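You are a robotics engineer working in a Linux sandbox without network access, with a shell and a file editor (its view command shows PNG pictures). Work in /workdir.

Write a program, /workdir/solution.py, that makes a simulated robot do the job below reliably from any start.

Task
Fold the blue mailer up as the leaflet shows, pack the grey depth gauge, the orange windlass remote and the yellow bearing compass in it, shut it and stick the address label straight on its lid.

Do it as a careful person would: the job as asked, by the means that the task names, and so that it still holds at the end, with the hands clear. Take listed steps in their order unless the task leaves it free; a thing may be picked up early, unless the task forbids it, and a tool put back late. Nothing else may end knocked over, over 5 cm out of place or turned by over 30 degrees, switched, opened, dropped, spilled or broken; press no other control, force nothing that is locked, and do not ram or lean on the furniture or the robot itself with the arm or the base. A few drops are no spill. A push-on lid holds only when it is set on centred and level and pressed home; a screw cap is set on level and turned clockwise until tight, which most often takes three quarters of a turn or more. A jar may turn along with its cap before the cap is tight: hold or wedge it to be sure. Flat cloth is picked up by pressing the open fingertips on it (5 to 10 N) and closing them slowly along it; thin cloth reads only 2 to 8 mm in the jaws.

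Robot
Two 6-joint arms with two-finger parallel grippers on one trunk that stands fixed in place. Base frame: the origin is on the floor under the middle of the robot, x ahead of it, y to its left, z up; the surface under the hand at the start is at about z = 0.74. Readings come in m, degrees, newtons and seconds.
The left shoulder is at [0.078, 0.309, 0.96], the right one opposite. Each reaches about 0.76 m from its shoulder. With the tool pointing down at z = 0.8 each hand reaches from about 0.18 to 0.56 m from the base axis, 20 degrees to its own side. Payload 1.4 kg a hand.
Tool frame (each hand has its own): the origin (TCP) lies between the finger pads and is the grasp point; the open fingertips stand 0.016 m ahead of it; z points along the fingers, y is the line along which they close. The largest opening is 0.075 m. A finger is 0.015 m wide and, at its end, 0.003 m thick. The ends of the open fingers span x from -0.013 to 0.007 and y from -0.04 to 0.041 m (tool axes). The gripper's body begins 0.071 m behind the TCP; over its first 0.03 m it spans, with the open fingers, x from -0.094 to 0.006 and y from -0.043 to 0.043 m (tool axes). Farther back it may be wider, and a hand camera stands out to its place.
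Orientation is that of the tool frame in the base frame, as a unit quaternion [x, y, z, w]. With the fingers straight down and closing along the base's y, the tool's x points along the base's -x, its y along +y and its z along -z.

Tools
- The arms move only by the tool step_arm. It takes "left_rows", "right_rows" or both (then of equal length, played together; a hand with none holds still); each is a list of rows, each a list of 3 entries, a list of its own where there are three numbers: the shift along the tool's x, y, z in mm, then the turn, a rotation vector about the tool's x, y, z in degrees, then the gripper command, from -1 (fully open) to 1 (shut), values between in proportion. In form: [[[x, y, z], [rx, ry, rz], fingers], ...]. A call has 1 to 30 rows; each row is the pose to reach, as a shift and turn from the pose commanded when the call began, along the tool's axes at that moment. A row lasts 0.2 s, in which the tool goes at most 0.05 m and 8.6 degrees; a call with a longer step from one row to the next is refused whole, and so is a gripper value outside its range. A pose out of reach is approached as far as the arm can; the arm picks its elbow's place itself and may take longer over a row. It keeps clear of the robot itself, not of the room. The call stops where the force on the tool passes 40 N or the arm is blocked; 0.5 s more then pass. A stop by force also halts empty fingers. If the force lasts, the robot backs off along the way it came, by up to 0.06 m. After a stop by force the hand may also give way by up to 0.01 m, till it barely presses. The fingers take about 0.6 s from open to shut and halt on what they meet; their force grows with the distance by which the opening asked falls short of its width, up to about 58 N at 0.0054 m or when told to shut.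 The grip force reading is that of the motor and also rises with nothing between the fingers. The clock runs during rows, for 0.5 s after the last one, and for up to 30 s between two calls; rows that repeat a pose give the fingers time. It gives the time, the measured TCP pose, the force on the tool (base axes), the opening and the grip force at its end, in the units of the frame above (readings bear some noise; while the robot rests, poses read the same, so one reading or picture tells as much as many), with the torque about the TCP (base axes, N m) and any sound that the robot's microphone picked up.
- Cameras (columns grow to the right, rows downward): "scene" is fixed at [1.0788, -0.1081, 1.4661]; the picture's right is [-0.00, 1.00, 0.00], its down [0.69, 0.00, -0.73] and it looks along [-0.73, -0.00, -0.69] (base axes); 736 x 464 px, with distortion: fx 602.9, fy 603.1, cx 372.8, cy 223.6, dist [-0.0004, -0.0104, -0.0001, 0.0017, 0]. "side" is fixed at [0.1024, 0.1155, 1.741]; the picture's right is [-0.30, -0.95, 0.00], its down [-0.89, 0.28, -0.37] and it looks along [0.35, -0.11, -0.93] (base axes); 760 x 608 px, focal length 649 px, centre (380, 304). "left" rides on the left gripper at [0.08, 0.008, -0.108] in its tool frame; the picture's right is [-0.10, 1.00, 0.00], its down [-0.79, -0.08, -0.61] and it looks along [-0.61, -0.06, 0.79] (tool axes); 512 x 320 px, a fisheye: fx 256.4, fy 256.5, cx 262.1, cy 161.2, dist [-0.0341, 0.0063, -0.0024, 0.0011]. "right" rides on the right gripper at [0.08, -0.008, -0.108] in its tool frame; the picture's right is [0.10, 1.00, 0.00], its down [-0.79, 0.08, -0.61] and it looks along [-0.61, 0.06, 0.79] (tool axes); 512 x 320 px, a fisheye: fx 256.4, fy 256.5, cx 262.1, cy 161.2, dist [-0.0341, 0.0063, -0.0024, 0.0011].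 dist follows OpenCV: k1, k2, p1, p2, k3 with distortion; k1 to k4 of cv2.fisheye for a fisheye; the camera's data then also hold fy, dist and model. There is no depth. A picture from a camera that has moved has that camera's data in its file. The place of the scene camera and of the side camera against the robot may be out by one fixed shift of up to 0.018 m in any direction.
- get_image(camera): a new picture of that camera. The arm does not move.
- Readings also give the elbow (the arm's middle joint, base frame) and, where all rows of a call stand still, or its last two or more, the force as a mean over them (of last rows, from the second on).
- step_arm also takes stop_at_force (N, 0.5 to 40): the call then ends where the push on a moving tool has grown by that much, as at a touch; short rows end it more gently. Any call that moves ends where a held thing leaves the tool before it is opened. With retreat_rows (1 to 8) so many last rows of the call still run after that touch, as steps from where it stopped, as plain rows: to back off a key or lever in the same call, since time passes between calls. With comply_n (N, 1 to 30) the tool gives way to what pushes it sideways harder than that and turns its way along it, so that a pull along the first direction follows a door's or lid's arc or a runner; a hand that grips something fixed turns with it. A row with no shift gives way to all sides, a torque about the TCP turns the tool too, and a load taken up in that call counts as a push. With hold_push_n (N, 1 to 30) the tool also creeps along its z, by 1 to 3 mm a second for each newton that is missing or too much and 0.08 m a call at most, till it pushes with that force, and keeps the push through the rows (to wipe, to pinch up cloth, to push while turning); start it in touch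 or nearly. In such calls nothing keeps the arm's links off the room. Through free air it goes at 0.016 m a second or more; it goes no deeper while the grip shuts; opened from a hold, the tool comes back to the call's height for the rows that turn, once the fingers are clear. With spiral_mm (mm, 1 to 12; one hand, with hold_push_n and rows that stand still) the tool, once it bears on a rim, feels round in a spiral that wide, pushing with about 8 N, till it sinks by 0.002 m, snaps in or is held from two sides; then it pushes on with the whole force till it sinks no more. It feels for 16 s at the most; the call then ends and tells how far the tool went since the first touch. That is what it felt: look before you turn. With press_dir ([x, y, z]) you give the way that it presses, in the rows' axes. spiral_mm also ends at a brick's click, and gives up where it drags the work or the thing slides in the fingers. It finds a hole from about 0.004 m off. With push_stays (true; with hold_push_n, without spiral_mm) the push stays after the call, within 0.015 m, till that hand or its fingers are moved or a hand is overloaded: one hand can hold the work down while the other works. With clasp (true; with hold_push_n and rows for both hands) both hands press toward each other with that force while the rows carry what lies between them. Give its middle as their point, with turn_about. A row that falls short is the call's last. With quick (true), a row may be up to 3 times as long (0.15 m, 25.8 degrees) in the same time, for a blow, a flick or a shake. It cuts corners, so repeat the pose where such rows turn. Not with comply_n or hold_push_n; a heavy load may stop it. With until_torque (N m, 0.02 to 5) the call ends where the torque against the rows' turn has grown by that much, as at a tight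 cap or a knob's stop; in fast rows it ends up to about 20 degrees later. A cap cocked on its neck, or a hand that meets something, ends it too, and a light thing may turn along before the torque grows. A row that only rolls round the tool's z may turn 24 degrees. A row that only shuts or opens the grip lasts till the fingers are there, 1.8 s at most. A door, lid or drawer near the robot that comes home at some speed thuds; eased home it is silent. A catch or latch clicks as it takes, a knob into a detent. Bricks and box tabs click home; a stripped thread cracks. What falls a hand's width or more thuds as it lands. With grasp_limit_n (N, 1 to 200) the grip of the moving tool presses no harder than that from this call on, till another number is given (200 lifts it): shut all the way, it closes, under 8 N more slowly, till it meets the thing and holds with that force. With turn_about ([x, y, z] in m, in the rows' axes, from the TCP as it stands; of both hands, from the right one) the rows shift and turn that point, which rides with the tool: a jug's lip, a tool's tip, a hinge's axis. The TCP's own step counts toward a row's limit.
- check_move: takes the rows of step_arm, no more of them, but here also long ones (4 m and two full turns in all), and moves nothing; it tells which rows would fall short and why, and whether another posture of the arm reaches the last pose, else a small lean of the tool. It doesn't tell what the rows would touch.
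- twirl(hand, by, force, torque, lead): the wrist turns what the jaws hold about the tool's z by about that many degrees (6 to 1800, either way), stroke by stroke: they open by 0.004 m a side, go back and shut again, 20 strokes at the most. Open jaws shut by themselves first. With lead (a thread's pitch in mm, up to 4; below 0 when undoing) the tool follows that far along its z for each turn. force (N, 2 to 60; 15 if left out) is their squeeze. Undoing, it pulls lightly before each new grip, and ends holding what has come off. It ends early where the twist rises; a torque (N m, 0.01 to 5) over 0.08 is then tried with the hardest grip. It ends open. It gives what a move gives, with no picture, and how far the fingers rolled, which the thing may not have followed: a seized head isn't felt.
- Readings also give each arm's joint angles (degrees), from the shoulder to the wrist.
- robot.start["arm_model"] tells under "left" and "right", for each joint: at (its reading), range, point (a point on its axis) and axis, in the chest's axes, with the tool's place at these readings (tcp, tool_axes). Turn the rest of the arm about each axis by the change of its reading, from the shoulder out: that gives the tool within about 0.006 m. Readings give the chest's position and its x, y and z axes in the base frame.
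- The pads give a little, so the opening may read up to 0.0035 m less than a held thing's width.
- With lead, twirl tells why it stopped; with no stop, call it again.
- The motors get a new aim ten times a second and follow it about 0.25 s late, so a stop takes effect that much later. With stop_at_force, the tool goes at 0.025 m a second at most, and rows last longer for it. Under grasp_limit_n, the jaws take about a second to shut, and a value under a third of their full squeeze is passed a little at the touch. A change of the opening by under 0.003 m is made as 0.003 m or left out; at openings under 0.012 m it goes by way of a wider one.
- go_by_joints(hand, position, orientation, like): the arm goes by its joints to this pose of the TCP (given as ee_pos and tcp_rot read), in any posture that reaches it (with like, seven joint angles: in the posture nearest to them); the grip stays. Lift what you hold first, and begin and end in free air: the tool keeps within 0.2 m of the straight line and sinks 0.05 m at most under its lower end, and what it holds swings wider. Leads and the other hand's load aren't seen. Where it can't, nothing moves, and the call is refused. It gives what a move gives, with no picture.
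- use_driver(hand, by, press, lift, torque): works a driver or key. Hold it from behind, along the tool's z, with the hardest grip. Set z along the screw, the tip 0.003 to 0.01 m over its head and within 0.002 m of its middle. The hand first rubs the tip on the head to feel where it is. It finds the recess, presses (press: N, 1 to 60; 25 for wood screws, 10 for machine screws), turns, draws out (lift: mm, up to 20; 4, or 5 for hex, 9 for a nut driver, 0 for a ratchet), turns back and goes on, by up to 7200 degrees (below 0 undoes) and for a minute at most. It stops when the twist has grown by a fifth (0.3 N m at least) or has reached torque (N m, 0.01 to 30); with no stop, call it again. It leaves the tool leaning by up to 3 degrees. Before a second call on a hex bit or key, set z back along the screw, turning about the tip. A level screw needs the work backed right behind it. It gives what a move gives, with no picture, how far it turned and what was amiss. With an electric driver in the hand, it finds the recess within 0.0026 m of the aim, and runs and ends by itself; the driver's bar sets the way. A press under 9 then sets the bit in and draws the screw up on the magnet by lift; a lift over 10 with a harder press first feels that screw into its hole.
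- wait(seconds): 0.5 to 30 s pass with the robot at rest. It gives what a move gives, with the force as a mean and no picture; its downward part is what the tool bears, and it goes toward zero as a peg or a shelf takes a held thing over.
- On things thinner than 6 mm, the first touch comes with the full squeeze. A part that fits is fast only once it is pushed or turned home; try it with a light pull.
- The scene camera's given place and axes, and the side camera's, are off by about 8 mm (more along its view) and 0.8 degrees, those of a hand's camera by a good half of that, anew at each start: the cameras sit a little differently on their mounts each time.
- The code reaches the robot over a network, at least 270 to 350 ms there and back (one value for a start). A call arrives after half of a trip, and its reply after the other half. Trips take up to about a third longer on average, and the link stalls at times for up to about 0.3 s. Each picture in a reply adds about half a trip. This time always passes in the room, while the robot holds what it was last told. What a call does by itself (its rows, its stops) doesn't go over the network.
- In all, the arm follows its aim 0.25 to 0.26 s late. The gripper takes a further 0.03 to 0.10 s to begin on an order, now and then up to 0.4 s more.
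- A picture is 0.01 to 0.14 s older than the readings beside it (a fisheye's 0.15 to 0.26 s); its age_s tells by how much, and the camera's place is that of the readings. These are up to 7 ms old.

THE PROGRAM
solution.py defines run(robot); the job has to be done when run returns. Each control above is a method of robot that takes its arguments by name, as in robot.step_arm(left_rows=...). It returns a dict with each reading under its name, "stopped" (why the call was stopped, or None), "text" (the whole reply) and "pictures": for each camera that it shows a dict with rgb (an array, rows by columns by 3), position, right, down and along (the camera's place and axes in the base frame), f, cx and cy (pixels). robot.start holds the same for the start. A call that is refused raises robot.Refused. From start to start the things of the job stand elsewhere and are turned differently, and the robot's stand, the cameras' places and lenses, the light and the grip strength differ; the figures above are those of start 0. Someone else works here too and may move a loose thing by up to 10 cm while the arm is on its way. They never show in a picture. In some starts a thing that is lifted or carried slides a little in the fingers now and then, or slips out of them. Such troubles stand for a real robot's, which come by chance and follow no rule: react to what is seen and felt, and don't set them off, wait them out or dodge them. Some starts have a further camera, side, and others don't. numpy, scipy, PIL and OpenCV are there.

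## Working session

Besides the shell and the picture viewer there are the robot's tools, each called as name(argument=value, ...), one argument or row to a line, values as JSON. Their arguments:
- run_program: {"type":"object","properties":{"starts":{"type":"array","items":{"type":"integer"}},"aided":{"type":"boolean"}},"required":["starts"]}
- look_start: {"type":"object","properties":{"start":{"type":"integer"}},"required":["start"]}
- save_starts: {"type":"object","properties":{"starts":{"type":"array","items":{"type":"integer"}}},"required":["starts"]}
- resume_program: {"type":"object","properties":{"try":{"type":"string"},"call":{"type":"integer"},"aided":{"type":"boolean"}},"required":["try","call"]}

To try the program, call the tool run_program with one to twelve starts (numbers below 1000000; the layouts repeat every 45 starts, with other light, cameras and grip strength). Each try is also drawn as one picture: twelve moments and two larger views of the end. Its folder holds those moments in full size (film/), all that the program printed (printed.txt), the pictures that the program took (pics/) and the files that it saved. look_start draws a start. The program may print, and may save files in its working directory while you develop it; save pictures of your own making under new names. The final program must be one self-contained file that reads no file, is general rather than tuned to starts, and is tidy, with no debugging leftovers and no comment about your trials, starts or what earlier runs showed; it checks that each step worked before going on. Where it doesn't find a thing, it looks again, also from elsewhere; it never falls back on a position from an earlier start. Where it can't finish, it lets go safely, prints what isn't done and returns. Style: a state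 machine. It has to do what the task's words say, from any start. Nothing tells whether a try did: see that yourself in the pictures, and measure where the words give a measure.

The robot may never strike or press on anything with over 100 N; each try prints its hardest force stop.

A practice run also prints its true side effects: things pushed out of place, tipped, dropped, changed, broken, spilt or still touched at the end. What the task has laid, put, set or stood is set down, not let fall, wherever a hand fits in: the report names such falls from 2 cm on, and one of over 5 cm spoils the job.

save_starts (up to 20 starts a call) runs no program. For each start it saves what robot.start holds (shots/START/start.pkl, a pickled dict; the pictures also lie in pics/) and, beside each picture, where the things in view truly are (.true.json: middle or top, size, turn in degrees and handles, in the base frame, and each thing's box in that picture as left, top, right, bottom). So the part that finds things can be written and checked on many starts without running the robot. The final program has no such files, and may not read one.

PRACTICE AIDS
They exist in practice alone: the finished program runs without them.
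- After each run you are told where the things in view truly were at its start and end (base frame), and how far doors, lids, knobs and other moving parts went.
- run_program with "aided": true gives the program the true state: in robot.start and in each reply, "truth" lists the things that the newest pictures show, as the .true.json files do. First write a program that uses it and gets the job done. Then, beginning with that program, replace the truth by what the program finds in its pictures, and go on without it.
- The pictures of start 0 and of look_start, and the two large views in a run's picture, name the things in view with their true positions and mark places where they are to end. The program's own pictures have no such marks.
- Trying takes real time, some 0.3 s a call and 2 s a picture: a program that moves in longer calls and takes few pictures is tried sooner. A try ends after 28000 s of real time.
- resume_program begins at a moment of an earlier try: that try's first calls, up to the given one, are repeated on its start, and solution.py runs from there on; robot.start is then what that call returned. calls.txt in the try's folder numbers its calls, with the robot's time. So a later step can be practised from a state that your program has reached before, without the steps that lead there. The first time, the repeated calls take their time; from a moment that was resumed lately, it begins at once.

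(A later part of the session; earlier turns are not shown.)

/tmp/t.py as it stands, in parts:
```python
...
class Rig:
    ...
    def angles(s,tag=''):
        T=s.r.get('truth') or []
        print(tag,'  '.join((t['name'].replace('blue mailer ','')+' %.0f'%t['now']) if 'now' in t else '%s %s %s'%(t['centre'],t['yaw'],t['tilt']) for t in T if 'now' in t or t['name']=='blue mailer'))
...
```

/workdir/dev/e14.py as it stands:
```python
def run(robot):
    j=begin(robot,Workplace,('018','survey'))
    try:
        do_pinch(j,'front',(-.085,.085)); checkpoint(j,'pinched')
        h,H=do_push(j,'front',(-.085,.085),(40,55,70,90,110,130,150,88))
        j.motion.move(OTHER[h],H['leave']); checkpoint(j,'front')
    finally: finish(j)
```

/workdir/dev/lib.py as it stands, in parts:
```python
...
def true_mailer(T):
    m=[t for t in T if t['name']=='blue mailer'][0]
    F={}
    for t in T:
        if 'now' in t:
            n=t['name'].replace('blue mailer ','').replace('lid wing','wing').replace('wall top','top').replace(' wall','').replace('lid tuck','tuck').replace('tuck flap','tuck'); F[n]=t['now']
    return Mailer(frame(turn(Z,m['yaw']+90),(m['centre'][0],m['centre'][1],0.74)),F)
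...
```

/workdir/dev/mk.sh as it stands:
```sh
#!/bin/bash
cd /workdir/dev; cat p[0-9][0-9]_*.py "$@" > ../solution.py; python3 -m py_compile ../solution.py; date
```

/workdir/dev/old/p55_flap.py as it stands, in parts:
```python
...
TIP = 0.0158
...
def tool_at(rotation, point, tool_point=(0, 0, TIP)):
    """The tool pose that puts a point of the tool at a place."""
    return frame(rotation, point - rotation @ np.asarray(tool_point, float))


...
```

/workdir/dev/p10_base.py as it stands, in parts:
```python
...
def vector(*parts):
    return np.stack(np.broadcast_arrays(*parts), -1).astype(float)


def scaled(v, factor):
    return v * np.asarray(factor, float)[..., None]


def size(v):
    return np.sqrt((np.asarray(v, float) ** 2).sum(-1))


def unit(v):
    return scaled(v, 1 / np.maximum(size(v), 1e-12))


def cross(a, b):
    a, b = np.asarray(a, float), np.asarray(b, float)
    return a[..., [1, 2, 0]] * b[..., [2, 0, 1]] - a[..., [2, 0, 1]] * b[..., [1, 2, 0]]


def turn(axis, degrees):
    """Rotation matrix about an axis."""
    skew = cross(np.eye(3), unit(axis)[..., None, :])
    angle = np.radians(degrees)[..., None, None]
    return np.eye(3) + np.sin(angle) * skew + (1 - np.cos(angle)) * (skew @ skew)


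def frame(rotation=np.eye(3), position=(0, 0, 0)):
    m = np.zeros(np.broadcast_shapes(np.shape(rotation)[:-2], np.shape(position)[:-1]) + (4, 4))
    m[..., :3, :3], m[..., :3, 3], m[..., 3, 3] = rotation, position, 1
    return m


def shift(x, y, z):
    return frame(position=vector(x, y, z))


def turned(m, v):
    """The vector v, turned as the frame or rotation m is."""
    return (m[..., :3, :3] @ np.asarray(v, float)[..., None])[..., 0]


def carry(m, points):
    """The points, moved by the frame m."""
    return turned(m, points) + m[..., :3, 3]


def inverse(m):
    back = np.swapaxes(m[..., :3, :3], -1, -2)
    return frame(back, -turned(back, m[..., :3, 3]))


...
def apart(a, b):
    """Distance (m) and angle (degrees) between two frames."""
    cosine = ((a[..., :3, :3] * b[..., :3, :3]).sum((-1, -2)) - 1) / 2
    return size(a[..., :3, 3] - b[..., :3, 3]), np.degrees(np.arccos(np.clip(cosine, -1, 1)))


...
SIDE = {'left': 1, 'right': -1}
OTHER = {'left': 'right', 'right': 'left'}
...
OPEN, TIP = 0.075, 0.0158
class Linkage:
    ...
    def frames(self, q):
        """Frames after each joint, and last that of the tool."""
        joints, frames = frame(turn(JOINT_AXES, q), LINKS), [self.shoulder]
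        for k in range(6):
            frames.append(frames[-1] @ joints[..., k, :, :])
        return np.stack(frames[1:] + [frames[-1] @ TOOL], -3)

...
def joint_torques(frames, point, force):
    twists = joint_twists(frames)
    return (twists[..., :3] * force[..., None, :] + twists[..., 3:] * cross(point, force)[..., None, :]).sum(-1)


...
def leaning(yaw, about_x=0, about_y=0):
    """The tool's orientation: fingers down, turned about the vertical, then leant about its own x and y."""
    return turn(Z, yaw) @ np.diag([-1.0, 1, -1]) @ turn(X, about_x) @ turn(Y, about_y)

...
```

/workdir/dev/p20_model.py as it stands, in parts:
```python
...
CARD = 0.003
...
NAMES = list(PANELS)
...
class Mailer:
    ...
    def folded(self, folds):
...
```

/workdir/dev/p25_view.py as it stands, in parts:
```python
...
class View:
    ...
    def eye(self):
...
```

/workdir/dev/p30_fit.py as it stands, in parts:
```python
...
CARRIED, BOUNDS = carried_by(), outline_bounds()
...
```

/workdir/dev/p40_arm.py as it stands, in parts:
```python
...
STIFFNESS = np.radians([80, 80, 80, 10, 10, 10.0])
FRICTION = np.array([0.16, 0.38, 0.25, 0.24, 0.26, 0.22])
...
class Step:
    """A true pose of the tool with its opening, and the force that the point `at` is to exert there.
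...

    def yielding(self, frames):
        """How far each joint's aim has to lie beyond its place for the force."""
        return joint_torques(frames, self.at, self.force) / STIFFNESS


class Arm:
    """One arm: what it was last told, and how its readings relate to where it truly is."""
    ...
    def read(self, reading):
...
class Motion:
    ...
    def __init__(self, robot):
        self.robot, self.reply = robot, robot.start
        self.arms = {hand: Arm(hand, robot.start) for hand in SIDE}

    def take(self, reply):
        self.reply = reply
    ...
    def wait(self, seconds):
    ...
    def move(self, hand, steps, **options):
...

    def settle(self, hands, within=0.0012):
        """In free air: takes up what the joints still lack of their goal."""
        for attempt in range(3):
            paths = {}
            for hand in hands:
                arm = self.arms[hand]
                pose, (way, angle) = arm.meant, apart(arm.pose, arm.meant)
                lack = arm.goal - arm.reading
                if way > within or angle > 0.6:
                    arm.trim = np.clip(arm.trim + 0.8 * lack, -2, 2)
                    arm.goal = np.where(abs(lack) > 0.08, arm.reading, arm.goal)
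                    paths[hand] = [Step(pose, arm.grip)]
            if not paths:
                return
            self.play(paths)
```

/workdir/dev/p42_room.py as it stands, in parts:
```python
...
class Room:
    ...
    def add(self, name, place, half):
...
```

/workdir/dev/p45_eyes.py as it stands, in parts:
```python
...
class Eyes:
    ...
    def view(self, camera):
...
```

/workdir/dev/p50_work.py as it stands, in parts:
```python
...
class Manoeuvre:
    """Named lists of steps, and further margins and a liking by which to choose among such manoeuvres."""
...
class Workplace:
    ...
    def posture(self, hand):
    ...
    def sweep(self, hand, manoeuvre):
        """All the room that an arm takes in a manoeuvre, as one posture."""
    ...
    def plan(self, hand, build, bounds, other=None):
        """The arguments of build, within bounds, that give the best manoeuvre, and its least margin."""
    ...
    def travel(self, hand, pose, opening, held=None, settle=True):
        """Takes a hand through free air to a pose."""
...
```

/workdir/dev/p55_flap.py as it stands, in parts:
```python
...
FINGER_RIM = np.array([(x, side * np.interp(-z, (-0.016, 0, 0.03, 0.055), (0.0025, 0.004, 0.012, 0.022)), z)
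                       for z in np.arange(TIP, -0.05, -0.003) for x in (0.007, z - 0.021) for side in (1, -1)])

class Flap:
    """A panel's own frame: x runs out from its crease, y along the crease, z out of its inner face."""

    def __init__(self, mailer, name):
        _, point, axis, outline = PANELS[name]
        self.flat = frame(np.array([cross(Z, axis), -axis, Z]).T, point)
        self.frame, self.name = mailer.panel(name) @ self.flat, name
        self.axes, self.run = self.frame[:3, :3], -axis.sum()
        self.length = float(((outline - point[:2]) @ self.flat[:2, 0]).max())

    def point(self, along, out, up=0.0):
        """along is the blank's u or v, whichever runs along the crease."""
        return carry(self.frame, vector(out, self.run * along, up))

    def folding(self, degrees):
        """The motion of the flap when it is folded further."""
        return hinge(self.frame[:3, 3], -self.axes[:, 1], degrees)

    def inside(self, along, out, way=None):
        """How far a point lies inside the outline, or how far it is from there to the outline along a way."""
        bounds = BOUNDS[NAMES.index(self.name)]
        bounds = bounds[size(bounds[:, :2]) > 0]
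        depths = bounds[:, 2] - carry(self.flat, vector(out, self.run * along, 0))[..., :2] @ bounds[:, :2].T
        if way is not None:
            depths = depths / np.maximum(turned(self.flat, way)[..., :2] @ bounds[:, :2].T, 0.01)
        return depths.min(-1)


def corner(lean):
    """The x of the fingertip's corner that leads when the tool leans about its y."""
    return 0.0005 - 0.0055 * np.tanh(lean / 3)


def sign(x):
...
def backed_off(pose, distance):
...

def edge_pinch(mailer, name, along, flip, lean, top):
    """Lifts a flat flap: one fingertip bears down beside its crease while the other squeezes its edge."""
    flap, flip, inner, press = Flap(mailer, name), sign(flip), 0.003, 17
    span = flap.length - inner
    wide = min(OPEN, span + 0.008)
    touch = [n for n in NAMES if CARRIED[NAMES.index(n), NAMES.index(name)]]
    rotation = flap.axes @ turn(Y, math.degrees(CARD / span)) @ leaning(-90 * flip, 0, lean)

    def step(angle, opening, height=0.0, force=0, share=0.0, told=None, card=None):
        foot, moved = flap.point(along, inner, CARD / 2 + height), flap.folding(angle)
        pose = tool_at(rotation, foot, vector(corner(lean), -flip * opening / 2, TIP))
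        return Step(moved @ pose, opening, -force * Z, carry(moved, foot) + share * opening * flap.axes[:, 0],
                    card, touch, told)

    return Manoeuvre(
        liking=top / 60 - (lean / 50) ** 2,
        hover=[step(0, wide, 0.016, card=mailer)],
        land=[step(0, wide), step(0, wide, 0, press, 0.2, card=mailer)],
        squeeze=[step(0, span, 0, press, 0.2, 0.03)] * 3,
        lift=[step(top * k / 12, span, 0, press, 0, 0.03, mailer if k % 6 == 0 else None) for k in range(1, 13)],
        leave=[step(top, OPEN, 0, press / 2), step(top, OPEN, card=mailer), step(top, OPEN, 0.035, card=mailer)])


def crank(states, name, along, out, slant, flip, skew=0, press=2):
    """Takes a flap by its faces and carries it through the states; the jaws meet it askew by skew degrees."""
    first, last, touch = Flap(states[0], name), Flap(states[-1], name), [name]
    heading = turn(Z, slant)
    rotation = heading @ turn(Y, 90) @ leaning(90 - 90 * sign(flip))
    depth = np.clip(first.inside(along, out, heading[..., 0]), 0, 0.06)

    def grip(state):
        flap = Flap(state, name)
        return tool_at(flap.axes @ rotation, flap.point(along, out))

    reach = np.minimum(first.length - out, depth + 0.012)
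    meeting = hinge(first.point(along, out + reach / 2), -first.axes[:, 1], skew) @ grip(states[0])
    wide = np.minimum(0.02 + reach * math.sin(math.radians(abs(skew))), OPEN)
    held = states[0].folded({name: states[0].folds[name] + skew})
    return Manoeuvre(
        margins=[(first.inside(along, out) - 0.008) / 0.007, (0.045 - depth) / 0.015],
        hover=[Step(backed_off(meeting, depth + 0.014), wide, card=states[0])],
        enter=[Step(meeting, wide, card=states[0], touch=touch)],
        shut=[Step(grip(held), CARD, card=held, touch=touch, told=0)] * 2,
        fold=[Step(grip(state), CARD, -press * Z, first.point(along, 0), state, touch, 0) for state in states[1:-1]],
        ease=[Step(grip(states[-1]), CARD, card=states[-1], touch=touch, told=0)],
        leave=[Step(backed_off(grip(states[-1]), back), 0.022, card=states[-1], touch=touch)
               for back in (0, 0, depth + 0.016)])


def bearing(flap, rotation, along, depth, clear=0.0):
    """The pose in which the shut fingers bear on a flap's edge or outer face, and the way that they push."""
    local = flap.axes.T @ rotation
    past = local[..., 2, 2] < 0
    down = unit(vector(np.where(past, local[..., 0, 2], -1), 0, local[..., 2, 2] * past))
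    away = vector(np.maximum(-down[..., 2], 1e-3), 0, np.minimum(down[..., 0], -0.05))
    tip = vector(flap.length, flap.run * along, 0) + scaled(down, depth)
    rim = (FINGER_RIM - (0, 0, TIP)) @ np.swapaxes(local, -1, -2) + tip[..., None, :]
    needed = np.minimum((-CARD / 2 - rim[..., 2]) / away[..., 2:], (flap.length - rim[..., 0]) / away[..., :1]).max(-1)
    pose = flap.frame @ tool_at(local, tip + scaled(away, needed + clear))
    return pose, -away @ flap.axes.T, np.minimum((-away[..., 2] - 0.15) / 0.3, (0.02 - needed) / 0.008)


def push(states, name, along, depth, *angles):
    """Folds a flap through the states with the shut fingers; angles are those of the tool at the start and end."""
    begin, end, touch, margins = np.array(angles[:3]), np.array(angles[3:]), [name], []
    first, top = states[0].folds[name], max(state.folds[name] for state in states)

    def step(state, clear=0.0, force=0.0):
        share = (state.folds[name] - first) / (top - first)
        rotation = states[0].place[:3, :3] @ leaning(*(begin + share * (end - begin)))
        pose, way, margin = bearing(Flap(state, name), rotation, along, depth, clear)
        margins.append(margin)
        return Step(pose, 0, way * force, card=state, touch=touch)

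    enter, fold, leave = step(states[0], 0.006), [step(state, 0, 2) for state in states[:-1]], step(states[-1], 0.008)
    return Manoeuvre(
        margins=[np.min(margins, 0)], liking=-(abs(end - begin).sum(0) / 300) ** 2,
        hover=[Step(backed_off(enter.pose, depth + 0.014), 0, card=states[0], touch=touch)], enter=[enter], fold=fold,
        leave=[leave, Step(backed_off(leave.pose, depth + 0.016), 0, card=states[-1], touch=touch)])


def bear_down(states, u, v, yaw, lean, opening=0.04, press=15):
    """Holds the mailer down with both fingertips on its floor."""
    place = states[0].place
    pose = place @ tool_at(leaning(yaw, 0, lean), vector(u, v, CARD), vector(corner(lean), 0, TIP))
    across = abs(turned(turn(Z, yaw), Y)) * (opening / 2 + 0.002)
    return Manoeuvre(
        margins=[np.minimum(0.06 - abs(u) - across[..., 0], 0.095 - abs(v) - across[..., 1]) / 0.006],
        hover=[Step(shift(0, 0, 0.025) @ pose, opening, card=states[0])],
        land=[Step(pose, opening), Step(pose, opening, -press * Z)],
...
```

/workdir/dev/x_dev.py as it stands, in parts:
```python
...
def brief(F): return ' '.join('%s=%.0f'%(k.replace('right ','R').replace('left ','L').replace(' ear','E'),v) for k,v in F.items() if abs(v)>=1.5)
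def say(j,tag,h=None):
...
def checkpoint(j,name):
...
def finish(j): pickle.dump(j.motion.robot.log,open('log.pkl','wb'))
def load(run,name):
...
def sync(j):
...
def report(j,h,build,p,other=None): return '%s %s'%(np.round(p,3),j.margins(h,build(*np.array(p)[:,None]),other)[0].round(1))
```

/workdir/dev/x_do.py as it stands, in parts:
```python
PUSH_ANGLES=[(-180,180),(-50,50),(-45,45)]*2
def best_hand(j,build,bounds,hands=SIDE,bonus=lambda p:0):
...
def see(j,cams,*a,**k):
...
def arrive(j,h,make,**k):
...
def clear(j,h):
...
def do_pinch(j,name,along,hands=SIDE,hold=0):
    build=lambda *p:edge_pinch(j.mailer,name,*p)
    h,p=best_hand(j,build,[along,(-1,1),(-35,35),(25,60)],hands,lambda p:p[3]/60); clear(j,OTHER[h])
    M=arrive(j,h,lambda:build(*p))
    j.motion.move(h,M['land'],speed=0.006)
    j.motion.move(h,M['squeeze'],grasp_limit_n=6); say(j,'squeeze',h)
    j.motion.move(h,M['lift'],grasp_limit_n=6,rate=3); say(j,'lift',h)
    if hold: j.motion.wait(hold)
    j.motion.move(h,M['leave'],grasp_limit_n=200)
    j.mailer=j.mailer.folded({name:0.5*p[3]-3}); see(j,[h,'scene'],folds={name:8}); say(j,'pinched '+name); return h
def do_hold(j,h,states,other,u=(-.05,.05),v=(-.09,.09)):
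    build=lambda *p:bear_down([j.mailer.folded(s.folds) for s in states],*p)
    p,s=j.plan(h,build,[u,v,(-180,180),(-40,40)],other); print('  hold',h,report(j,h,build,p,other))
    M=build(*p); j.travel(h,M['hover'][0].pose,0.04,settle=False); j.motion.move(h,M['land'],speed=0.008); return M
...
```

View /workdir/start0/pics/000_scene.png

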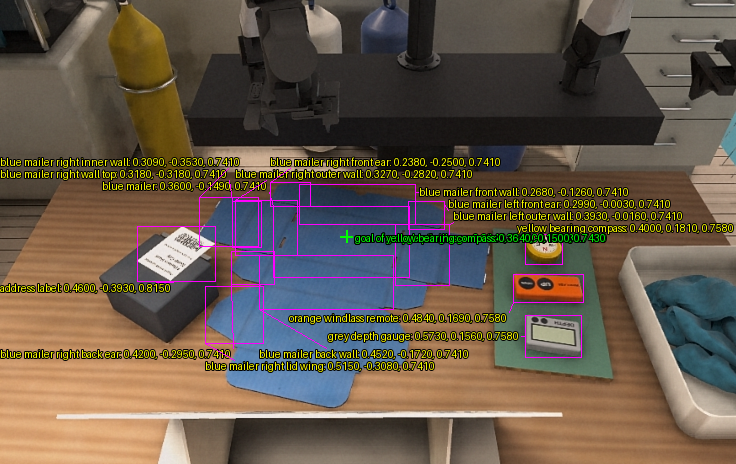

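```bash
cd /workdir/dev; python3 - <<'E'
s=open('p55_flap.py').read()
a=s.index('def edge_pinch'); b=s.index('def crank')
s=s[:a]+'''def edge_pinch(mailer, name, along, flip, lean, top):
    """Lifts a flat flap: one fingertip bears down on its crease while the other squeezes its edge."""
    flap, flip, press = Flap(mailer, name), sign(flip), 17
    span = flap.length + 0.004
    touch = [n for n in NAMES if CARRIED[NAMES.index(n), NAMES.index(name)]]

    def step(angle=0, out=-0.001, tilt=0, height=0.0, force=0.0, share=0.0, told=None, card=None):
        rotation = flap.axes @ turn(Y, math.degrees(CARD / span) + tilt) @ leaning(-90 * flip, 0, lean)
        foot = flap.point(along, flap.length + out, height - CARD / 2)
        pose = flap.folding(angle) @ tool_at(rotation, foot, vector(corner(lean), flip * span / 2, TIP))
        at = carry(pose, vector(corner(lean), flip * span * (share - 0.5), TIP))
        return Step(pose, span, -force * Z, at, card, touch, told)

    return Manoeuvre(
        liking=top / 60 - (lean / 50) ** 2,
        hover=[step(0, 0.004, 3, 0.015, card=mailer)],
        land=[step(0, 0.004, 3), step(0, 0.004, 3, 0, 2, 1), step(0, -0.002, 3, 0, 0.5, 1), step(force=3, share=0.5),
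              step(force=press, share=0.15, card=mailer)],
        squeeze=[step(force=press, share=0.15, told=0.03)] * 3,
        lift=[step(top * k / 12, force=press, told=0.03, card=mailer if k % 6 == 0 else None) for k in range(1, 13)],
        leave=[step(top, force=press / 2, told=OPEN), step(top, told=OPEN, card=mailer),
               step(top, height=0.035, told=OPEN, card=mailer)])


'''+s[b:]
open('p55_flap.py','w').write(s)
E
sed -i 's/grasp_limit_n=6/grasp_limit_n=8/g' x_do.py
./mk.sh x_dev.py x_do.py e14.py
```

```text
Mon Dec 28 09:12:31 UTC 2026
```

resume_program(
  try="018_start14",
  call=33,
  aided=true,
)

```text
start 14: the program ran to its end; ended at 156 s after 47 calls; force stops 0; side effects: none; picture: runs/024_start14/film.png
truly, at the start (base frame, m): blue mailer middle [0.394, -0.033, 0.741], turned -76.0 degrees; grey depth gauge middle [0.628, 0.269, 0.758], turned -97.0 degrees; blue mailer inside top [0.397, -0.032, 0.743], turned -76.0 degrees; orange windlass remote middle [0.538, 0.275, 0.758], turned -90.0 degrees; yellow bearing compass middle [0.454, 0.281, 0.758], turned -94.0 degrees; address label middle [0.533, -0.335, 0.815], turned -53.0 degrees; blue mailer front wall middle [0.302, -0.057, 0.741], turned to 0.0 degrees (shut 90.0, open 0.0); blue mailer right front ear middle [0.334, -0.18, 0.741], turned to -0.0 degrees (shut 90.0, open 0.0); blue mailer right outer wall middle [0.427, -0.166, 0.741], turned to 0.0 degrees (shut 90.0, open 0.0); blue mailer right wall top middle [0.436, -0.202, 0.741], turned to 0.0 degrees (shut 90.0, open 0.0); blue mailer right inner wall middle [0.445, -0.237, 0.741], turned to 0.0 degrees (shut 90.0, open 0.0); blue mailer left front ear middle [0.271,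 0.067, 0.741], turned to -0.0 degrees (shut 90.0, open 0.0); blue mailer right back ear middle [0.516, -0.134, 0.741], turned to 0.0 degrees (shut 90.0, open 0.0); blue mailer back wall middle [0.486, -0.01, 0.741], turned to -0.0 degrees (shut 90.0, open 0.0); blue mailer left outer wall middle [0.36, 0.099, 0.741], turned to 0.0 degrees (shut 90.0, open 0.0); blue mailer left wall top middle [0.351, 0.135, 0.741], turned to 0.0 degrees (shut 90.0, open 0.0)
truly, at the end (base frame, m): blue mailer middle [0.396, -0.031, 0.741], turned -77.0 degrees; grey depth gauge middle [0.628, 0.269, 0.758], turned -97.0 degrees; blue mailer inside top [0.4, -0.03, 0.743], turned -77.0 degrees; orange windlass remote middle [0.539, 0.275, 0.758], turned -90.0 degrees; yellow bearing compass middle [0.454, 0.281, 0.758], turned -94.0 degrees; address label middle [0.533, -0.335, 0.815], turned -53.0 degrees; blue mailer front wall middle [0.33, -0.047, 0.774], turned to 79.2 degrees (shut 90.0, open 0.0); blue mailer right outer wall middle [0.427, -0.165, 0.742], turned to 0.0 degrees (shut 90.0, open 0.0); blue mailer right back ear middle [0.516, -0.134, 0.742], turned to 0.0 degrees (shut 90.0, open 0.0); blue mailer right wall top middle [0.436, -0.201, 0.742], turned to -0.0 degrees (shut 90.0, open 0.0); blue mailer right front ear middle [0.359, -0.171, 0.773], turned to -1.4 degrees (shut 90.0, open 0.0); blue mailer back wall middle [0.489, -0.01, 0.741], turned to -0.0 degrees (shut 90.0, open 0.0); blue mailer right inner wall middle [0.444, -0.236, 0.742], turned to -0.0 degrees (shut 90.0, open 0.0); blue mailer left front ear middle [0.301, 0.077, 0.773], turned to -1.4 degrees (shut 90.0, open 0.0); blue mailer right lid wing middle [0.607, -0.102, 0.742], turned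 to 0.0 degrees (shut 90.0, open 0.0); blue mailer lid middle [0.58, 0.012, 0.741], turned to -0.0 degrees (shut 90.0, open 0.0)
truly, parts that move: blue mailer front wall turns from 90 (shut) to 0 (open) degrees: 0 at the start, 0 to 135 on the way, 79.2 at the end; blue mailer right front ear turns from 90 (shut) to 0 (open) degrees: -0 at the start, -1.4 to -0 on the way, -1.4 at the end; blue mailer right outer wall turns from 90 (shut) to 0 (open) degrees: 0 at the start, 0 to 0 on the way, 0 at the end; blue mailer right wall top turns from 90 (shut) to 0 (open) degrees: 0 at the start, 0 to 0 on the way, -0 at the end; blue mailer right inner wall turns from 90 (shut) to 0 (open) degrees: 0 at the start, 0 to 0 on the way, -0 at the end; blue mailer left front ear turns from 90 (shut) to 0 (open) degrees: -0 at the start, -1.4 to -0 on the way, -1.4 at the end; blue mailer right back ear turns from 90 (shut) to 0 (open) degrees: 0 at the start, 0 to 0 on the way, 0 at the end; blue mailer back wall turns from 90 (shut) to 0 (open) degrees: -0 at the start, -0 to 0.2 on the way, -0 at the end
  plan left [ 0.085 -0.797 -4.96  39.23 ] [1.6 2.  2.  2.  1.6 0.9]
  look ['left'] q 0.73 [ 0.381 -0.033] 
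44 squeeze l tip [-96.4  81.2  -1. ] op 66.1 sq 6 F [-1. -0. 15.] |  | [0.393, -0.033, 0.742] 14.0 0
45 lift l tip [-86.2  81.8  18.2] op 63.1 sq 9 F [-1. -1. 15.] | front=38 | [0.393, -0.033, 0.741] 14.0 0
  look ['left', 'scene'] q 0.82 [ 0.381 -0.034] 
48 pinched front  | front=12 | [0.394, -0.033, 0.742] 14.0 0
CHECKPOINT pinched 48 t 88.1
  plan left [  -0.045    0.018  -95.575  -13.789   -0.264 -105.885  -30.118   -0.484] [2.3 1.5 2.  1.9 1.5 1.9 0.9]
  hold right [  0.032  -0.089 -96.859  31.014] [ 2.3  2.  -0.2  2.   1.3 -0.   0.5]
  plan left [ -0.05    0.015 -93.63  -13.845 -15.109 -92.696 -12.747 -40.377] [5.9 1.2 1.  1.6 1.6 1.8 0.9]
  look ['left'] q 0.78 [ 0.382 -0.033] 
61 push 12 lag 4.1 l tip [-126.9  -49.5    2.8] op 0.0 sq 42 F [-2.  1.  1.] | front=12 | [0.394, -0.033, 0.741] 14.0 0
63 push 40 lag 5.6 l tip [-119.7  -49.6   24.1] op 0.0 sq 42 F [-2. -3. -2.] | front=30 | [0.394, -0.033, 0.742] 14.0 0
65 push 55 lag 13.0 l tip [-113.1  -46.7   32.2] op 0.0 sq 42 F [-4.  0. -1.] | front=38 | [0.396, -0.032, 0.742] 13.0 0
67 push 70 lag 17.1 l tip [-104.1  -46.8   42.3] op 0.0 sq 42 F [-4. -1. -1.] | front=49 | [0.396, -0.031, 0.742] 13.0 0
69 push 90 lag 18.0 l tip [-85.1 -47.5  53.6] op 0.0 sq 42 F [-7.  4.  5.] | front=69 | [0.396, -0.031, 0.741] 13.0 0
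71 push 110 lag 10.4 l tip [-59.8 -50.2  55.5] op 0.0 sq 43 F [-3. -0.  1.] | front=92 | [0.396, -0.031, 0.741] 13.0 0
73 push 130 lag 14.2 l tip [-48.5 -51.4  45.1] op 0.0 sq 42 F [-3. -1.  1.] | front=108 | [0.396, -0.031, 0.741] 13.0 0
75 push 150 lag 11.4 l tip [-32.  -52.   34.9] op 0.0 sq 42 F [-3.  0.  4.] | front=135 | [0.396, -0.031, 0.741] 13.0 0
  look ['left', 'scene'] q 0.80 [ 0.386 -0.033] front 83/79 right front ear 0/-1 left front ear 0/-1
79 pushed front  | front=79 | [0.396, -0.031, 0.741] 13.0 0
CHECKPOINT front 80 t 156.3
```

View /workdir/runs/024_start14/film.png

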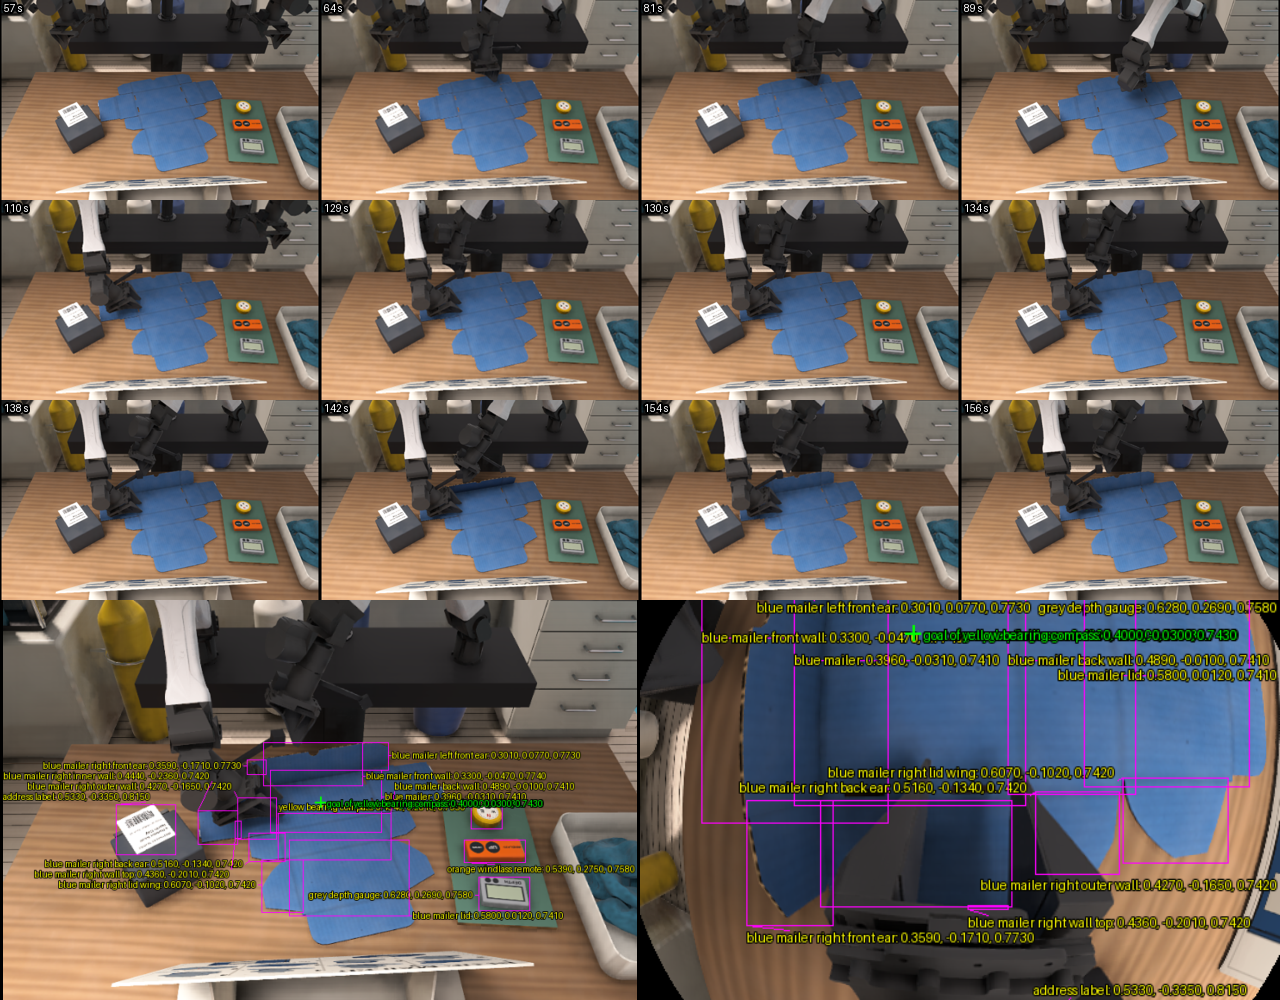

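```bash
cd /workdir/dev; cat > t2.py <<'E'
from lib import *
L=pickle.load(open(glob.glob('/workdir/runs/024*/log.pkl')[0],'rb'))
for l in L:
    if 60<l['n']<77:
        j=load('024',l['n']); a=j.arms['left']; T=true_mailer(l['truth']).folds['front']
        fr=a.true.frames(a.joints); tip=carry(a.pose,(0,0,TIP-0.003))
        tau=STIFFNESS*(a.aim-a.reading-a.trim-FRICTION*a.heading)
        J=np.array([joint_torques(fr,tip,e) for e in np.eye(3)]).T
        w=1/(STIFFNESS*FRICTION)
        F=np.linalg.lstsq(J*w[:,None],tau*w,rcond=None)[0]
        fl=Flap(j.mailer.folded({'front':T}),'front')
        M=cross(tip-fl.frame[:3,3],F)@-fl.axes[:,1]
        print(l['n'],'angle %.0f'%T,'F flap',(fl.axes.T@F).round(1),'M %.3f'%M,'tip',(1000*carry(inverse(fl.frame),tip)).round(1),'res',((tau-J@F)*w).round(1),'compl',np.linalg.eigvalsh(J.T@(J/np.degrees(STIFFNESS)[:,None])*1000).round(1))
E
python3 t2.py
```

```text
61 angle 12 F flap [-1.8  0.1  0.2] M -0.004 tip [ 65.5  48.6 -10. ] res [ 0.2  1.4 -2.1  0.3 -0.1 -0.2] compl [ 1.9  6.1 10.2]
63 angle 30 F flap [-1.6 -0.2  2.5] M 0.148 tip [63.7 48.5 -6.9] res [-0.4 -0.5  0.9 -0.2  0.3 -0.3] compl [ 1.7  6.1 10.4]
65 angle 38 F flap [-1.6 -0.2  3.6] M 0.213 tip [61.8 45.4 -5.3] res [ 0.4 -0.4  0.3 -0.  -0.3  0.4] compl [ 1.6  6.1 10.6]
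67 angle 49 F flap [-2.2  0.   4.2] M 0.247 tip [61.1 45.4 -3.9] res [-0.1  0.6 -0.9  0.1  0.   0. ] compl [ 1.5  6.1 10.8]
69 angle 69 F flap [-4.7  1.9  4. ] M 0.226 tip [59.8 45.9 -2.5] res [ 1.1  0.4 -1.1  0.3 -1.1  2.1] compl [ 1.4  6.2 11. ]
71 angle 92 F flap [-3.4  1.6  4.4] M 0.246 tip [56.6 48.4 -0.8] res [-1.   0.5 -0.7  0.1  0.7 -0.5] compl [ 1.2  6.3 11.4]
73 angle 108 F flap [-1.6  0.8  5.1] M 0.241 tip [47.8 49.5 -2.1] res [-1.3  0.1 -0.5  0.1  0.8 -0.5] compl [ 1.1  6.4 11.8]
75 angle 135 F flap [-0.6  1.5  5.4] M 0.245 tip [46.  49.9 -4.4] res [ 0.1  0.   0.1 -0.1  0.1 -0.6] compl [ 0.9  6.4 12.1]
```

```bash
cd /workdir/dev
python3 - <<'E'
s=open('p40_arm.py').read()
s=s.replace('''        self.arms = {hand: Arm(hand, robot.start) for hand in SIDE}

''','''        self.arms = {hand: Arm(hand, robot.start) for hand in SIDE}

''')
s=s.replace('''    def settle(self, hands''','''    def bear(self, hand, steps, boost=1.0, **options):
        """Goes through steps that push on something, with as much more or less force as it takes to keep up."""
        arm = self.arms[hand]
        for step in steps:
            self.move(hand, step.boosted(boost), **options)
            if size(step.force) > 0.5:
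                torques = joint_torques(arm.true.frames(arm.joints), step.at, step.force)
                lack = torques @ (arm.goal - arm.reading) / (torques @ (torques / STIFFNESS))
                boost = float(np.clip(boost + 0.7 * lack, 0.3, 2.2))
        return boost

    def settle(self, hands''')
s=s.replace('''    def yielding(self, frames):''','''    def boosted(self, factor):
        return Step(self.pose, self.opening, self.force * factor, self.at, self.card, self.touch, self.told)

    def yielding(self, frames):''')
open('p40_arm.py','w').write(s)
s=open('p55_flap.py').read()
a=s.index('def bearing')
s=s[:a]+'''def bearing(flap, rotation, along, depth, clear=0.0):
    """The pose in which the shut fingers bear on a flap's edge or outer face, where they touch, and a margin."""
    local = flap.axes.T @ rotation
    past = local[..., 2, 2] < 0
    down = unit(vector(np.where(past, local[..., 0, 2], -1), 0, local[..., 2, 2] * past))
    away = vector(np.maximum(-down[..., 2], 1e-3), 0, np.minimum(down[..., 0], -0.05))
    tip = vector(flap.length, flap.run * along, 0) + scaled(down, depth)
    rim = (FINGER_RIM - (0, 0, TIP)) @ np.swapaxes(local, -1, -2) + tip[..., None, :]
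    needed = np.minimum((-CARD / 2 - rim[..., 2]) / away[..., 2:], (flap.length - rim[..., 0]) / away[..., :1]).max(-1)
    pose = flap.frame @ tool_at(local, tip + scaled(away, needed + clear))
    contact = flap.point(along, flap.length - depth * np.clip(local[..., 2, 2] * 4, 0, 1))
    return pose, contact, np.minimum((-away[..., 2] - 0.3) / 0.35, (0.02 - needed) / 0.008)


def crease_force(state, name, crease, contact):
    """The force at a point of a panel that just bends a crease."""
    flap, root = Flap(state, name), Flap(state, crease)
    lever = (contact - root.frame[:3, 3]) @ flap.axes[:, 0]
    return scaled(flap.axes[:, 2], root.moment / np.maximum(lever, 0.02))


def push(states, name, along, depth, *angles):
    """Folds a flap through the states with the shut fingers; angles are those of the tool at the start and end."""
    begin, end, touch, margins = np.array(angles[:3]), np.array(angles[3:]), [name], []
    folds = [state.folds[name] for state in states]

    def step(state, clear=0.0, effort=0.0):
        share = (state.folds[name] - folds[0]) / (max(folds) - folds[0])
        rotation = states[0].place[:3, :3] @ leaning(*(begin + share * (end - begin)))
        pose, contact, margin = bearing(Flap(state, name), rotation, along, depth, clear)
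        margins.append(margin)
        return Step(pose, 0, effort * crease_force(state, name, name, contact), contact, state, touch)

    enter, leave = step(states[0], 0.006), step(states[-1], 0.008)
    fold = [step(state, 0, min(1, (state.folds[name] - folds[0]) / 28)) for state in states[:-1]]
    ease = [step(state, 0, (state.folds[name] - folds[-1]) / (max(folds) - folds[-1]))
            for state in states[-3::-1] if state.folds[name] > folds[-1]]
    return Manoeuvre(
        margins=[np.min(margins, 0)], liking=-(abs(end - begin).sum(0) / 300) ** 2,
        hover=[Step(backed_off(enter.pose, depth + 0.014), 0, card=states[0], touch=touch)], enter=[enter], fold=fold,
        leave=ease + [leave, Step(backed_off(leave.pose, depth + 0.016), 0, card=states[-1], touch=touch)])


def roll(mailer, side, along, flip, depth, yaw, tilt, lean, last_lean):
    """Raises a side wall by the edge of its inner wall, rolls that over the ears and squeezes the two together."""
    outer, top, inner = touch = [side + part for part in (' outer', ' top', ' inner')]
    flip, margins, base = sign(flip), [], Flap(mailer.folded({outer: 0}), outer)
    rest = np.array([mailer.folds[name] for name in touch])

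    def state(*folds):
        return mailer.folded(dict(zip(touch, np.maximum(folds, rest))))

    def rotation(share):
        return base.axes @ turn(Y, tilt * (1 - share)) @ leaning(-90 * flip + yaw * (1 - share), 0, lean + share * (last_lean - lean))

    def raising(card, share, effort, clear=0.0):
        pose, contact, margin = bearing(Flap(card, inner), rotation(share), along, depth, clear)
        margins.append(margin)
        force = effort * crease_force(card, inner, outer if share < 0.9 else inner, contact)
        return Step(pose, 0, force, contact, card, touch)

    def rolling(angle, opening=None, effort=1.0, told=None):
        card = state(90, angle, angle)
        contact = Flap(card, inner).point(along, 0.047, -CARD / 2)
        if opening is None:
            opening = CARD / 2 - (contact - base.frame[:3, 3]) @ base.axes[:, 0]
        pose = tool_at(rotation(1), contact, vector(corner(last_lean), -flip * opening / 2, TIP))
        force = effort * crease_force(card, inner, inner, contact)
        return Step(pose, opening, force if angle < 58 else force * Z, contact, card, touch, told)

    enter, shut = raising(mailer, 0, 0, 0.006), rolling(90, effort=0, told=0)
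    lift = [raising(state(*folds), share, effort) for folds, share, effort in (
        ((0, 0, 0), 0, 0), ((15, 2, rest[2] + 3), 0.1, 0.6), ((35, 4, 25), 0.25, 1), ((55, 6, 28), 0.45, 1),
        ((72, 10, 30), 0.65, 1), ((85, 20, 32), 0.85, 1), ((90, 32, 35), 1, 0.9))]
    return Manoeuvre(
        margins=[np.min(margins, 0)], liking=-(last_lean / 60) ** 2 - (yaw / 90) ** 2,
        hover=[Step(backed_off(enter.pose, depth + 0.014), 0, card=mailer, touch=touch)], enter=[enter], lift=lift,
        spread=[rolling(40, opening) for opening in np.linspace(0, 0.072, 7)],
        over=[rolling(47, 0.072), rolling(55, 0.066)],
        down=[rolling(angle) for angle in (60, 66, 72, 78, 84)], shut=[shut] * 2,
        leave=[Step(shut.pose, 0.03), Step(shift(0, 0, 0.065) @ shut.pose, 0.03, card=shut.card, touch=touch)])


def bear_down(states, panels, u, v, yaw, lean, opening=0.04, press=15):
    """Holds the mailer down with both fingertips on one of its flat panels."""
    place = states[0].place
    pose = place @ tool_at(leaning(yaw, 0, lean), vector(u, v, CARD), vector(corner(lean), 0, TIP))
    across = turned(turn(Z, yaw), Y)[..., :2] * (opening / 2 + 0.002)
    tips = vector(u, v) + np.array([across, -across])
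    inside = np.max([depth_inside(name, tips).min(0) for name in panels], 0)
    return Manoeuvre(
        margins=[(inside - 0.003) / 0.006],
        hover=[Step(shift(0, 0, 0.025) @ pose, opening, card=states[0])],
        land=[Step(pose, opening), Step(pose, opening, -press * Z)],
        stay=[Step(pose, opening, -press * Z, card=state, touch=panels) for state in states],
        leave=[Step(pose, opening), Step(shift(0, 0, 0.025) @ pose, opening, card=states[-1])])
'''
s=s.replace('''        self.length = float(((outline - point[:2]) @ self.flat[:2, 0]).max())
''','''        own = (outline - point[:2]) @ self.flat[:2, :2]
        self.length, self.moment = own[:, 0].max(), CREASE_MOMENT * np.ptp(own[:, 1])
''')
s=s.replace('''class Flap:''','''CREASE_MOMENT = 1.2


def depth_inside(name, points, way=None):
    """How far points of the flat blank lie inside a panel, or how far it is from them to its outline along a way."""
    bounds = BOUNDS[NAMES.index(name)]
    bounds = bounds[size(bounds[:, :2]) > 0]
    depths = bounds[:, 2] - points[..., :2] @ bounds[:, :2].T
    if way is not None:
        depths = depths / np.maximum(way[..., :2] @ bounds[:, :2].T, 0.01)
    return depths.min(-1)


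class Flap:''')
a=s.index('''        """How far a point lies inside the outline'''); b=s.index('def corner')
s=s[:a]+'''        return depth_inside(self.name, carry(self.flat, vector(out, self.run * along, 0)),
                            None if way is None else turned(self.flat, way))


'''+s[b:]
s=s.replace('\n\n\nCREASE_MOMENT','\nCREASE_MOMENT')
open('p55_flap.py','w').write(s)
s=open('x_do.py').read()
a=s.index('def do_hold')
s=s[:a]+'''def do_hold(j,h,states,other,panels=('floor',),u=(-.05,.05),v=(-.09,.09)):
    build=lambda *p:bear_down([j.mailer.folded(s.folds) for s in states],panels,*p)
    p,s=j.plan(h,build,[u,v,(-180,180),(-40,40)],other); print('  hold',h,report(j,h,build,p,other))
    M=build(*p); j.travel(h,M['hover'][0].pose,0.04,settle=False); j.motion.move(h,M['land'],speed=0.008); return M
def with_helper(j,build,bounds,S,hands,**k):
    h,p=best_hand(j,build,bounds,hands); o=OTHER[h]; clear(j,h)
    H=do_hold(j,o,S,j.sweep(h,build(*p)),**k)
    p,s=j.plan(h,build,bounds,j.posture(o)); print('  plan',h,report(j,h,build,p,j.posture(o)))
    return h,p,H
def watch(j,h,steps,tag,boost=1,adapt=True,**k):
    for st in steps:
        b=j.motion.bear(h,[st],boost,**k)
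        if adapt: boost=b
        j.eyes.view('scene'); say(j,'%s [%s] lag %.1f boost %.2f'%(tag,brief({n:st.card.folds[n] for n in st.touch}) if st.card else '',1000*apart(j.arms[h].pose,st.pose)[0],b),h)
    return boost
def do_push(j,name,along,angles,hands=SIDE,hold=6,**k):
    S=lambda:[j.mailer.folded({name:a}) for a in [j.mailer.folds[name]]+[a for a in angles[:-1] if a>j.mailer.folds[name]+5]+[angles[-1]]]
    build=lambda *p:push(S(),name,*p)
    h,p,H=with_helper(j,build,[along,(.012,.02)]+PUSH_ANGLES,S(),hands,**k)
    M=arrive(j,h,lambda:build(*p),folds={name:3})
    j.motion.move(h,M['enter'],speed=0.012)
    b=watch(j,h,M['fold']+M['fold'][-1:],'push',speed=0.008)
    j.motion.wait(hold)
    j.motion.move(h,[s.boosted(b) for s in M['leave']],speed=0.015)
    j.mailer=j.mailer.folded({name:angles[-1]}); see(j,[h,'scene'],folds={name:8}); say(j,'pushed '+name)
    j.motion.move(OTHER[h],H['leave']); return h
def do_crank(j,name,along,out,angles,hands=SIDE,hold=6,**k):
    S=lambda:[j.mailer.folded({name:a}) for a in [j.mailer.folds[name]]+list(angles)]
    build=lambda *p:crank(S(),name,*p,press=0)
    h,p,H=with_helper(j,build,[along,out,(-130,130),(-1,1)],S(),hands,**k)
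    M=arrive(j,h,lambda:build(*p),folds={name:3})
    j.motion.move(h,M['enter'],speed=0.012); j.motion.move(h,M['shut'],grasp_limit_n=25); say(j,'shut',h)
    top=int(np.argmax(angles))+1
    watch(j,h,M['fold'][:top],'crank',grasp_limit_n=25); j.motion.wait(hold)
    j.motion.move(h,M['fold'][top:]+M['ease'],grasp_limit_n=25); j.motion.move(h,M['leave'],grasp_limit_n=200,speed=0.015)
    j.mailer=j.mailer.folded({name:angles[-1]}); see(j,[h,'scene'],folds={name:8}); say(j,'cranked '+name)
    j.motion.move(OTHER[h],H['leave']); return h
ROLL=[(-.018,.018),(-1,1),(.016,.02),(-40,40),(10,60),(-40,40),(-40,40)]
def do_roll(j,h,side,p):
    M=arrive(j,h,lambda:roll(j.mailer,side,*p),folds={side+' inner':3})
    j.motion.move(h,M['enter'],speed=0.012)
    b=watch(j,h,M['lift'],'lift',speed=0.008)
    j.motion.move(h,[s.boosted(b) for s in M['spread'][:-1]],speed=0.004); b=watch(j,h,M['spread'][-1:]+M['over'],'over',b,speed=0.004)
    watch(j,h,M['down'],'down',b,False,speed=0.004,grasp_limit_n=25)
    watch(j,h,M['shut'],'shut',grasp_limit_n=25); print(j.motion.reply['text'][-200:])
    j.motion.move(h,M['leave'],grasp_limit_n=200,speed=0.015); j.mailer=M['shut'][0].card; see(j,[h,'scene']); say(j,'rolled')
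'''
open('x_do.py','w').write(s)
E
cat > e16.py <<'E'
def run(robot):
    j=begin(robot,Workplace,('024','front'))
    try:
        j.room.add('feeder',frame(turn(Z,37),(0.533+0.031-0.013,-0.335+0.023,0.777)),(0.06,0.06,0.038))
        sync(j)
        do_pinch(j,'right inner',(-.012,.012),['right']); checkpoint(j,'pinched')
        do_crank(j,'right front ear',(-.112,-.085),(.02,.045),(30,60,90,120,150,120,88),panels=('floor','back','lid'),u=(-.05,.24)); checkpoint(j,'ear')
        sync(j)
        build=lambda *p:roll(j.mailer,'right',*p)
        h,p,H=with_helper(j,build,ROLL,[j.mailer],['right'])
        do_roll(j,h,'right',p)
        j.motion.move(OTHER[h],H['leave']); checkpoint(j,'rolled')
    finally: finish(j)
E
cat > t3.py <<'E'
from lib import *
exec(open('x_do.py').read())
j=load('024','front')
j.room.add('feeder',frame(turn(Z,37),(0.533+0.031-0.013,-0.335+0.023,0.777)),(0.06,0.06,0.038))
j.mailer=j.mailer.folded({'front':79})
t=time.time()
best_hand(j,lambda *p:edge_pinch(j.mailer,'right inner',*p),[(-.012,.012),(-1,1),(-35,35),(25,60)],['right'])
j.mailer=j.mailer.folded({'right inner':22})
name='right front ear'; S=[j.mailer.folded({name:a}) for a in (0,30,60,90,120,150,120,88)]
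for h in SIDE: best_hand(j,lambda *p:crank(S,name,*p,press=0),[(-.112,-.085),(.02,.045),(-130,130),(-1,1)],[h])
j.mailer=S[-1]
best_hand(j,lambda *p:roll(j.mailer,'right',*p),ROLL,['right'])
print(time.time()-t)
E
python3 t3.py
```

```text
  plan right [ -0.012  -0.167 -26.339  35.975] [4.3 2.  2.  0.9 1.8 0.9]
  plan left [  -0.093    0.041 -100.703    0.129] [-2.2 -3.  -3.  -3.  -3.  -3.   1.2  1. ]
  plan right [ -0.11    0.039 -59.758  -0.348] [0.9 2.  2.  2.  2.  0.2 0.2 2.4]
  plan right [ -0.003  -0.798   0.016   7.483  10.    -40.     -1.834] [3.1 2.  2.  0.8 2.  0.8 0.9]
7.607129335403442
```

```bash
cd /workdir/dev; sed -i 's/(30,60,90,120,150,120,88)/(30,60,90,110,128,100,75)/' e16.py; ./mk.sh x_dev.py x_do.py e16.py
```

```text
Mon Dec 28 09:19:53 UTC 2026
```

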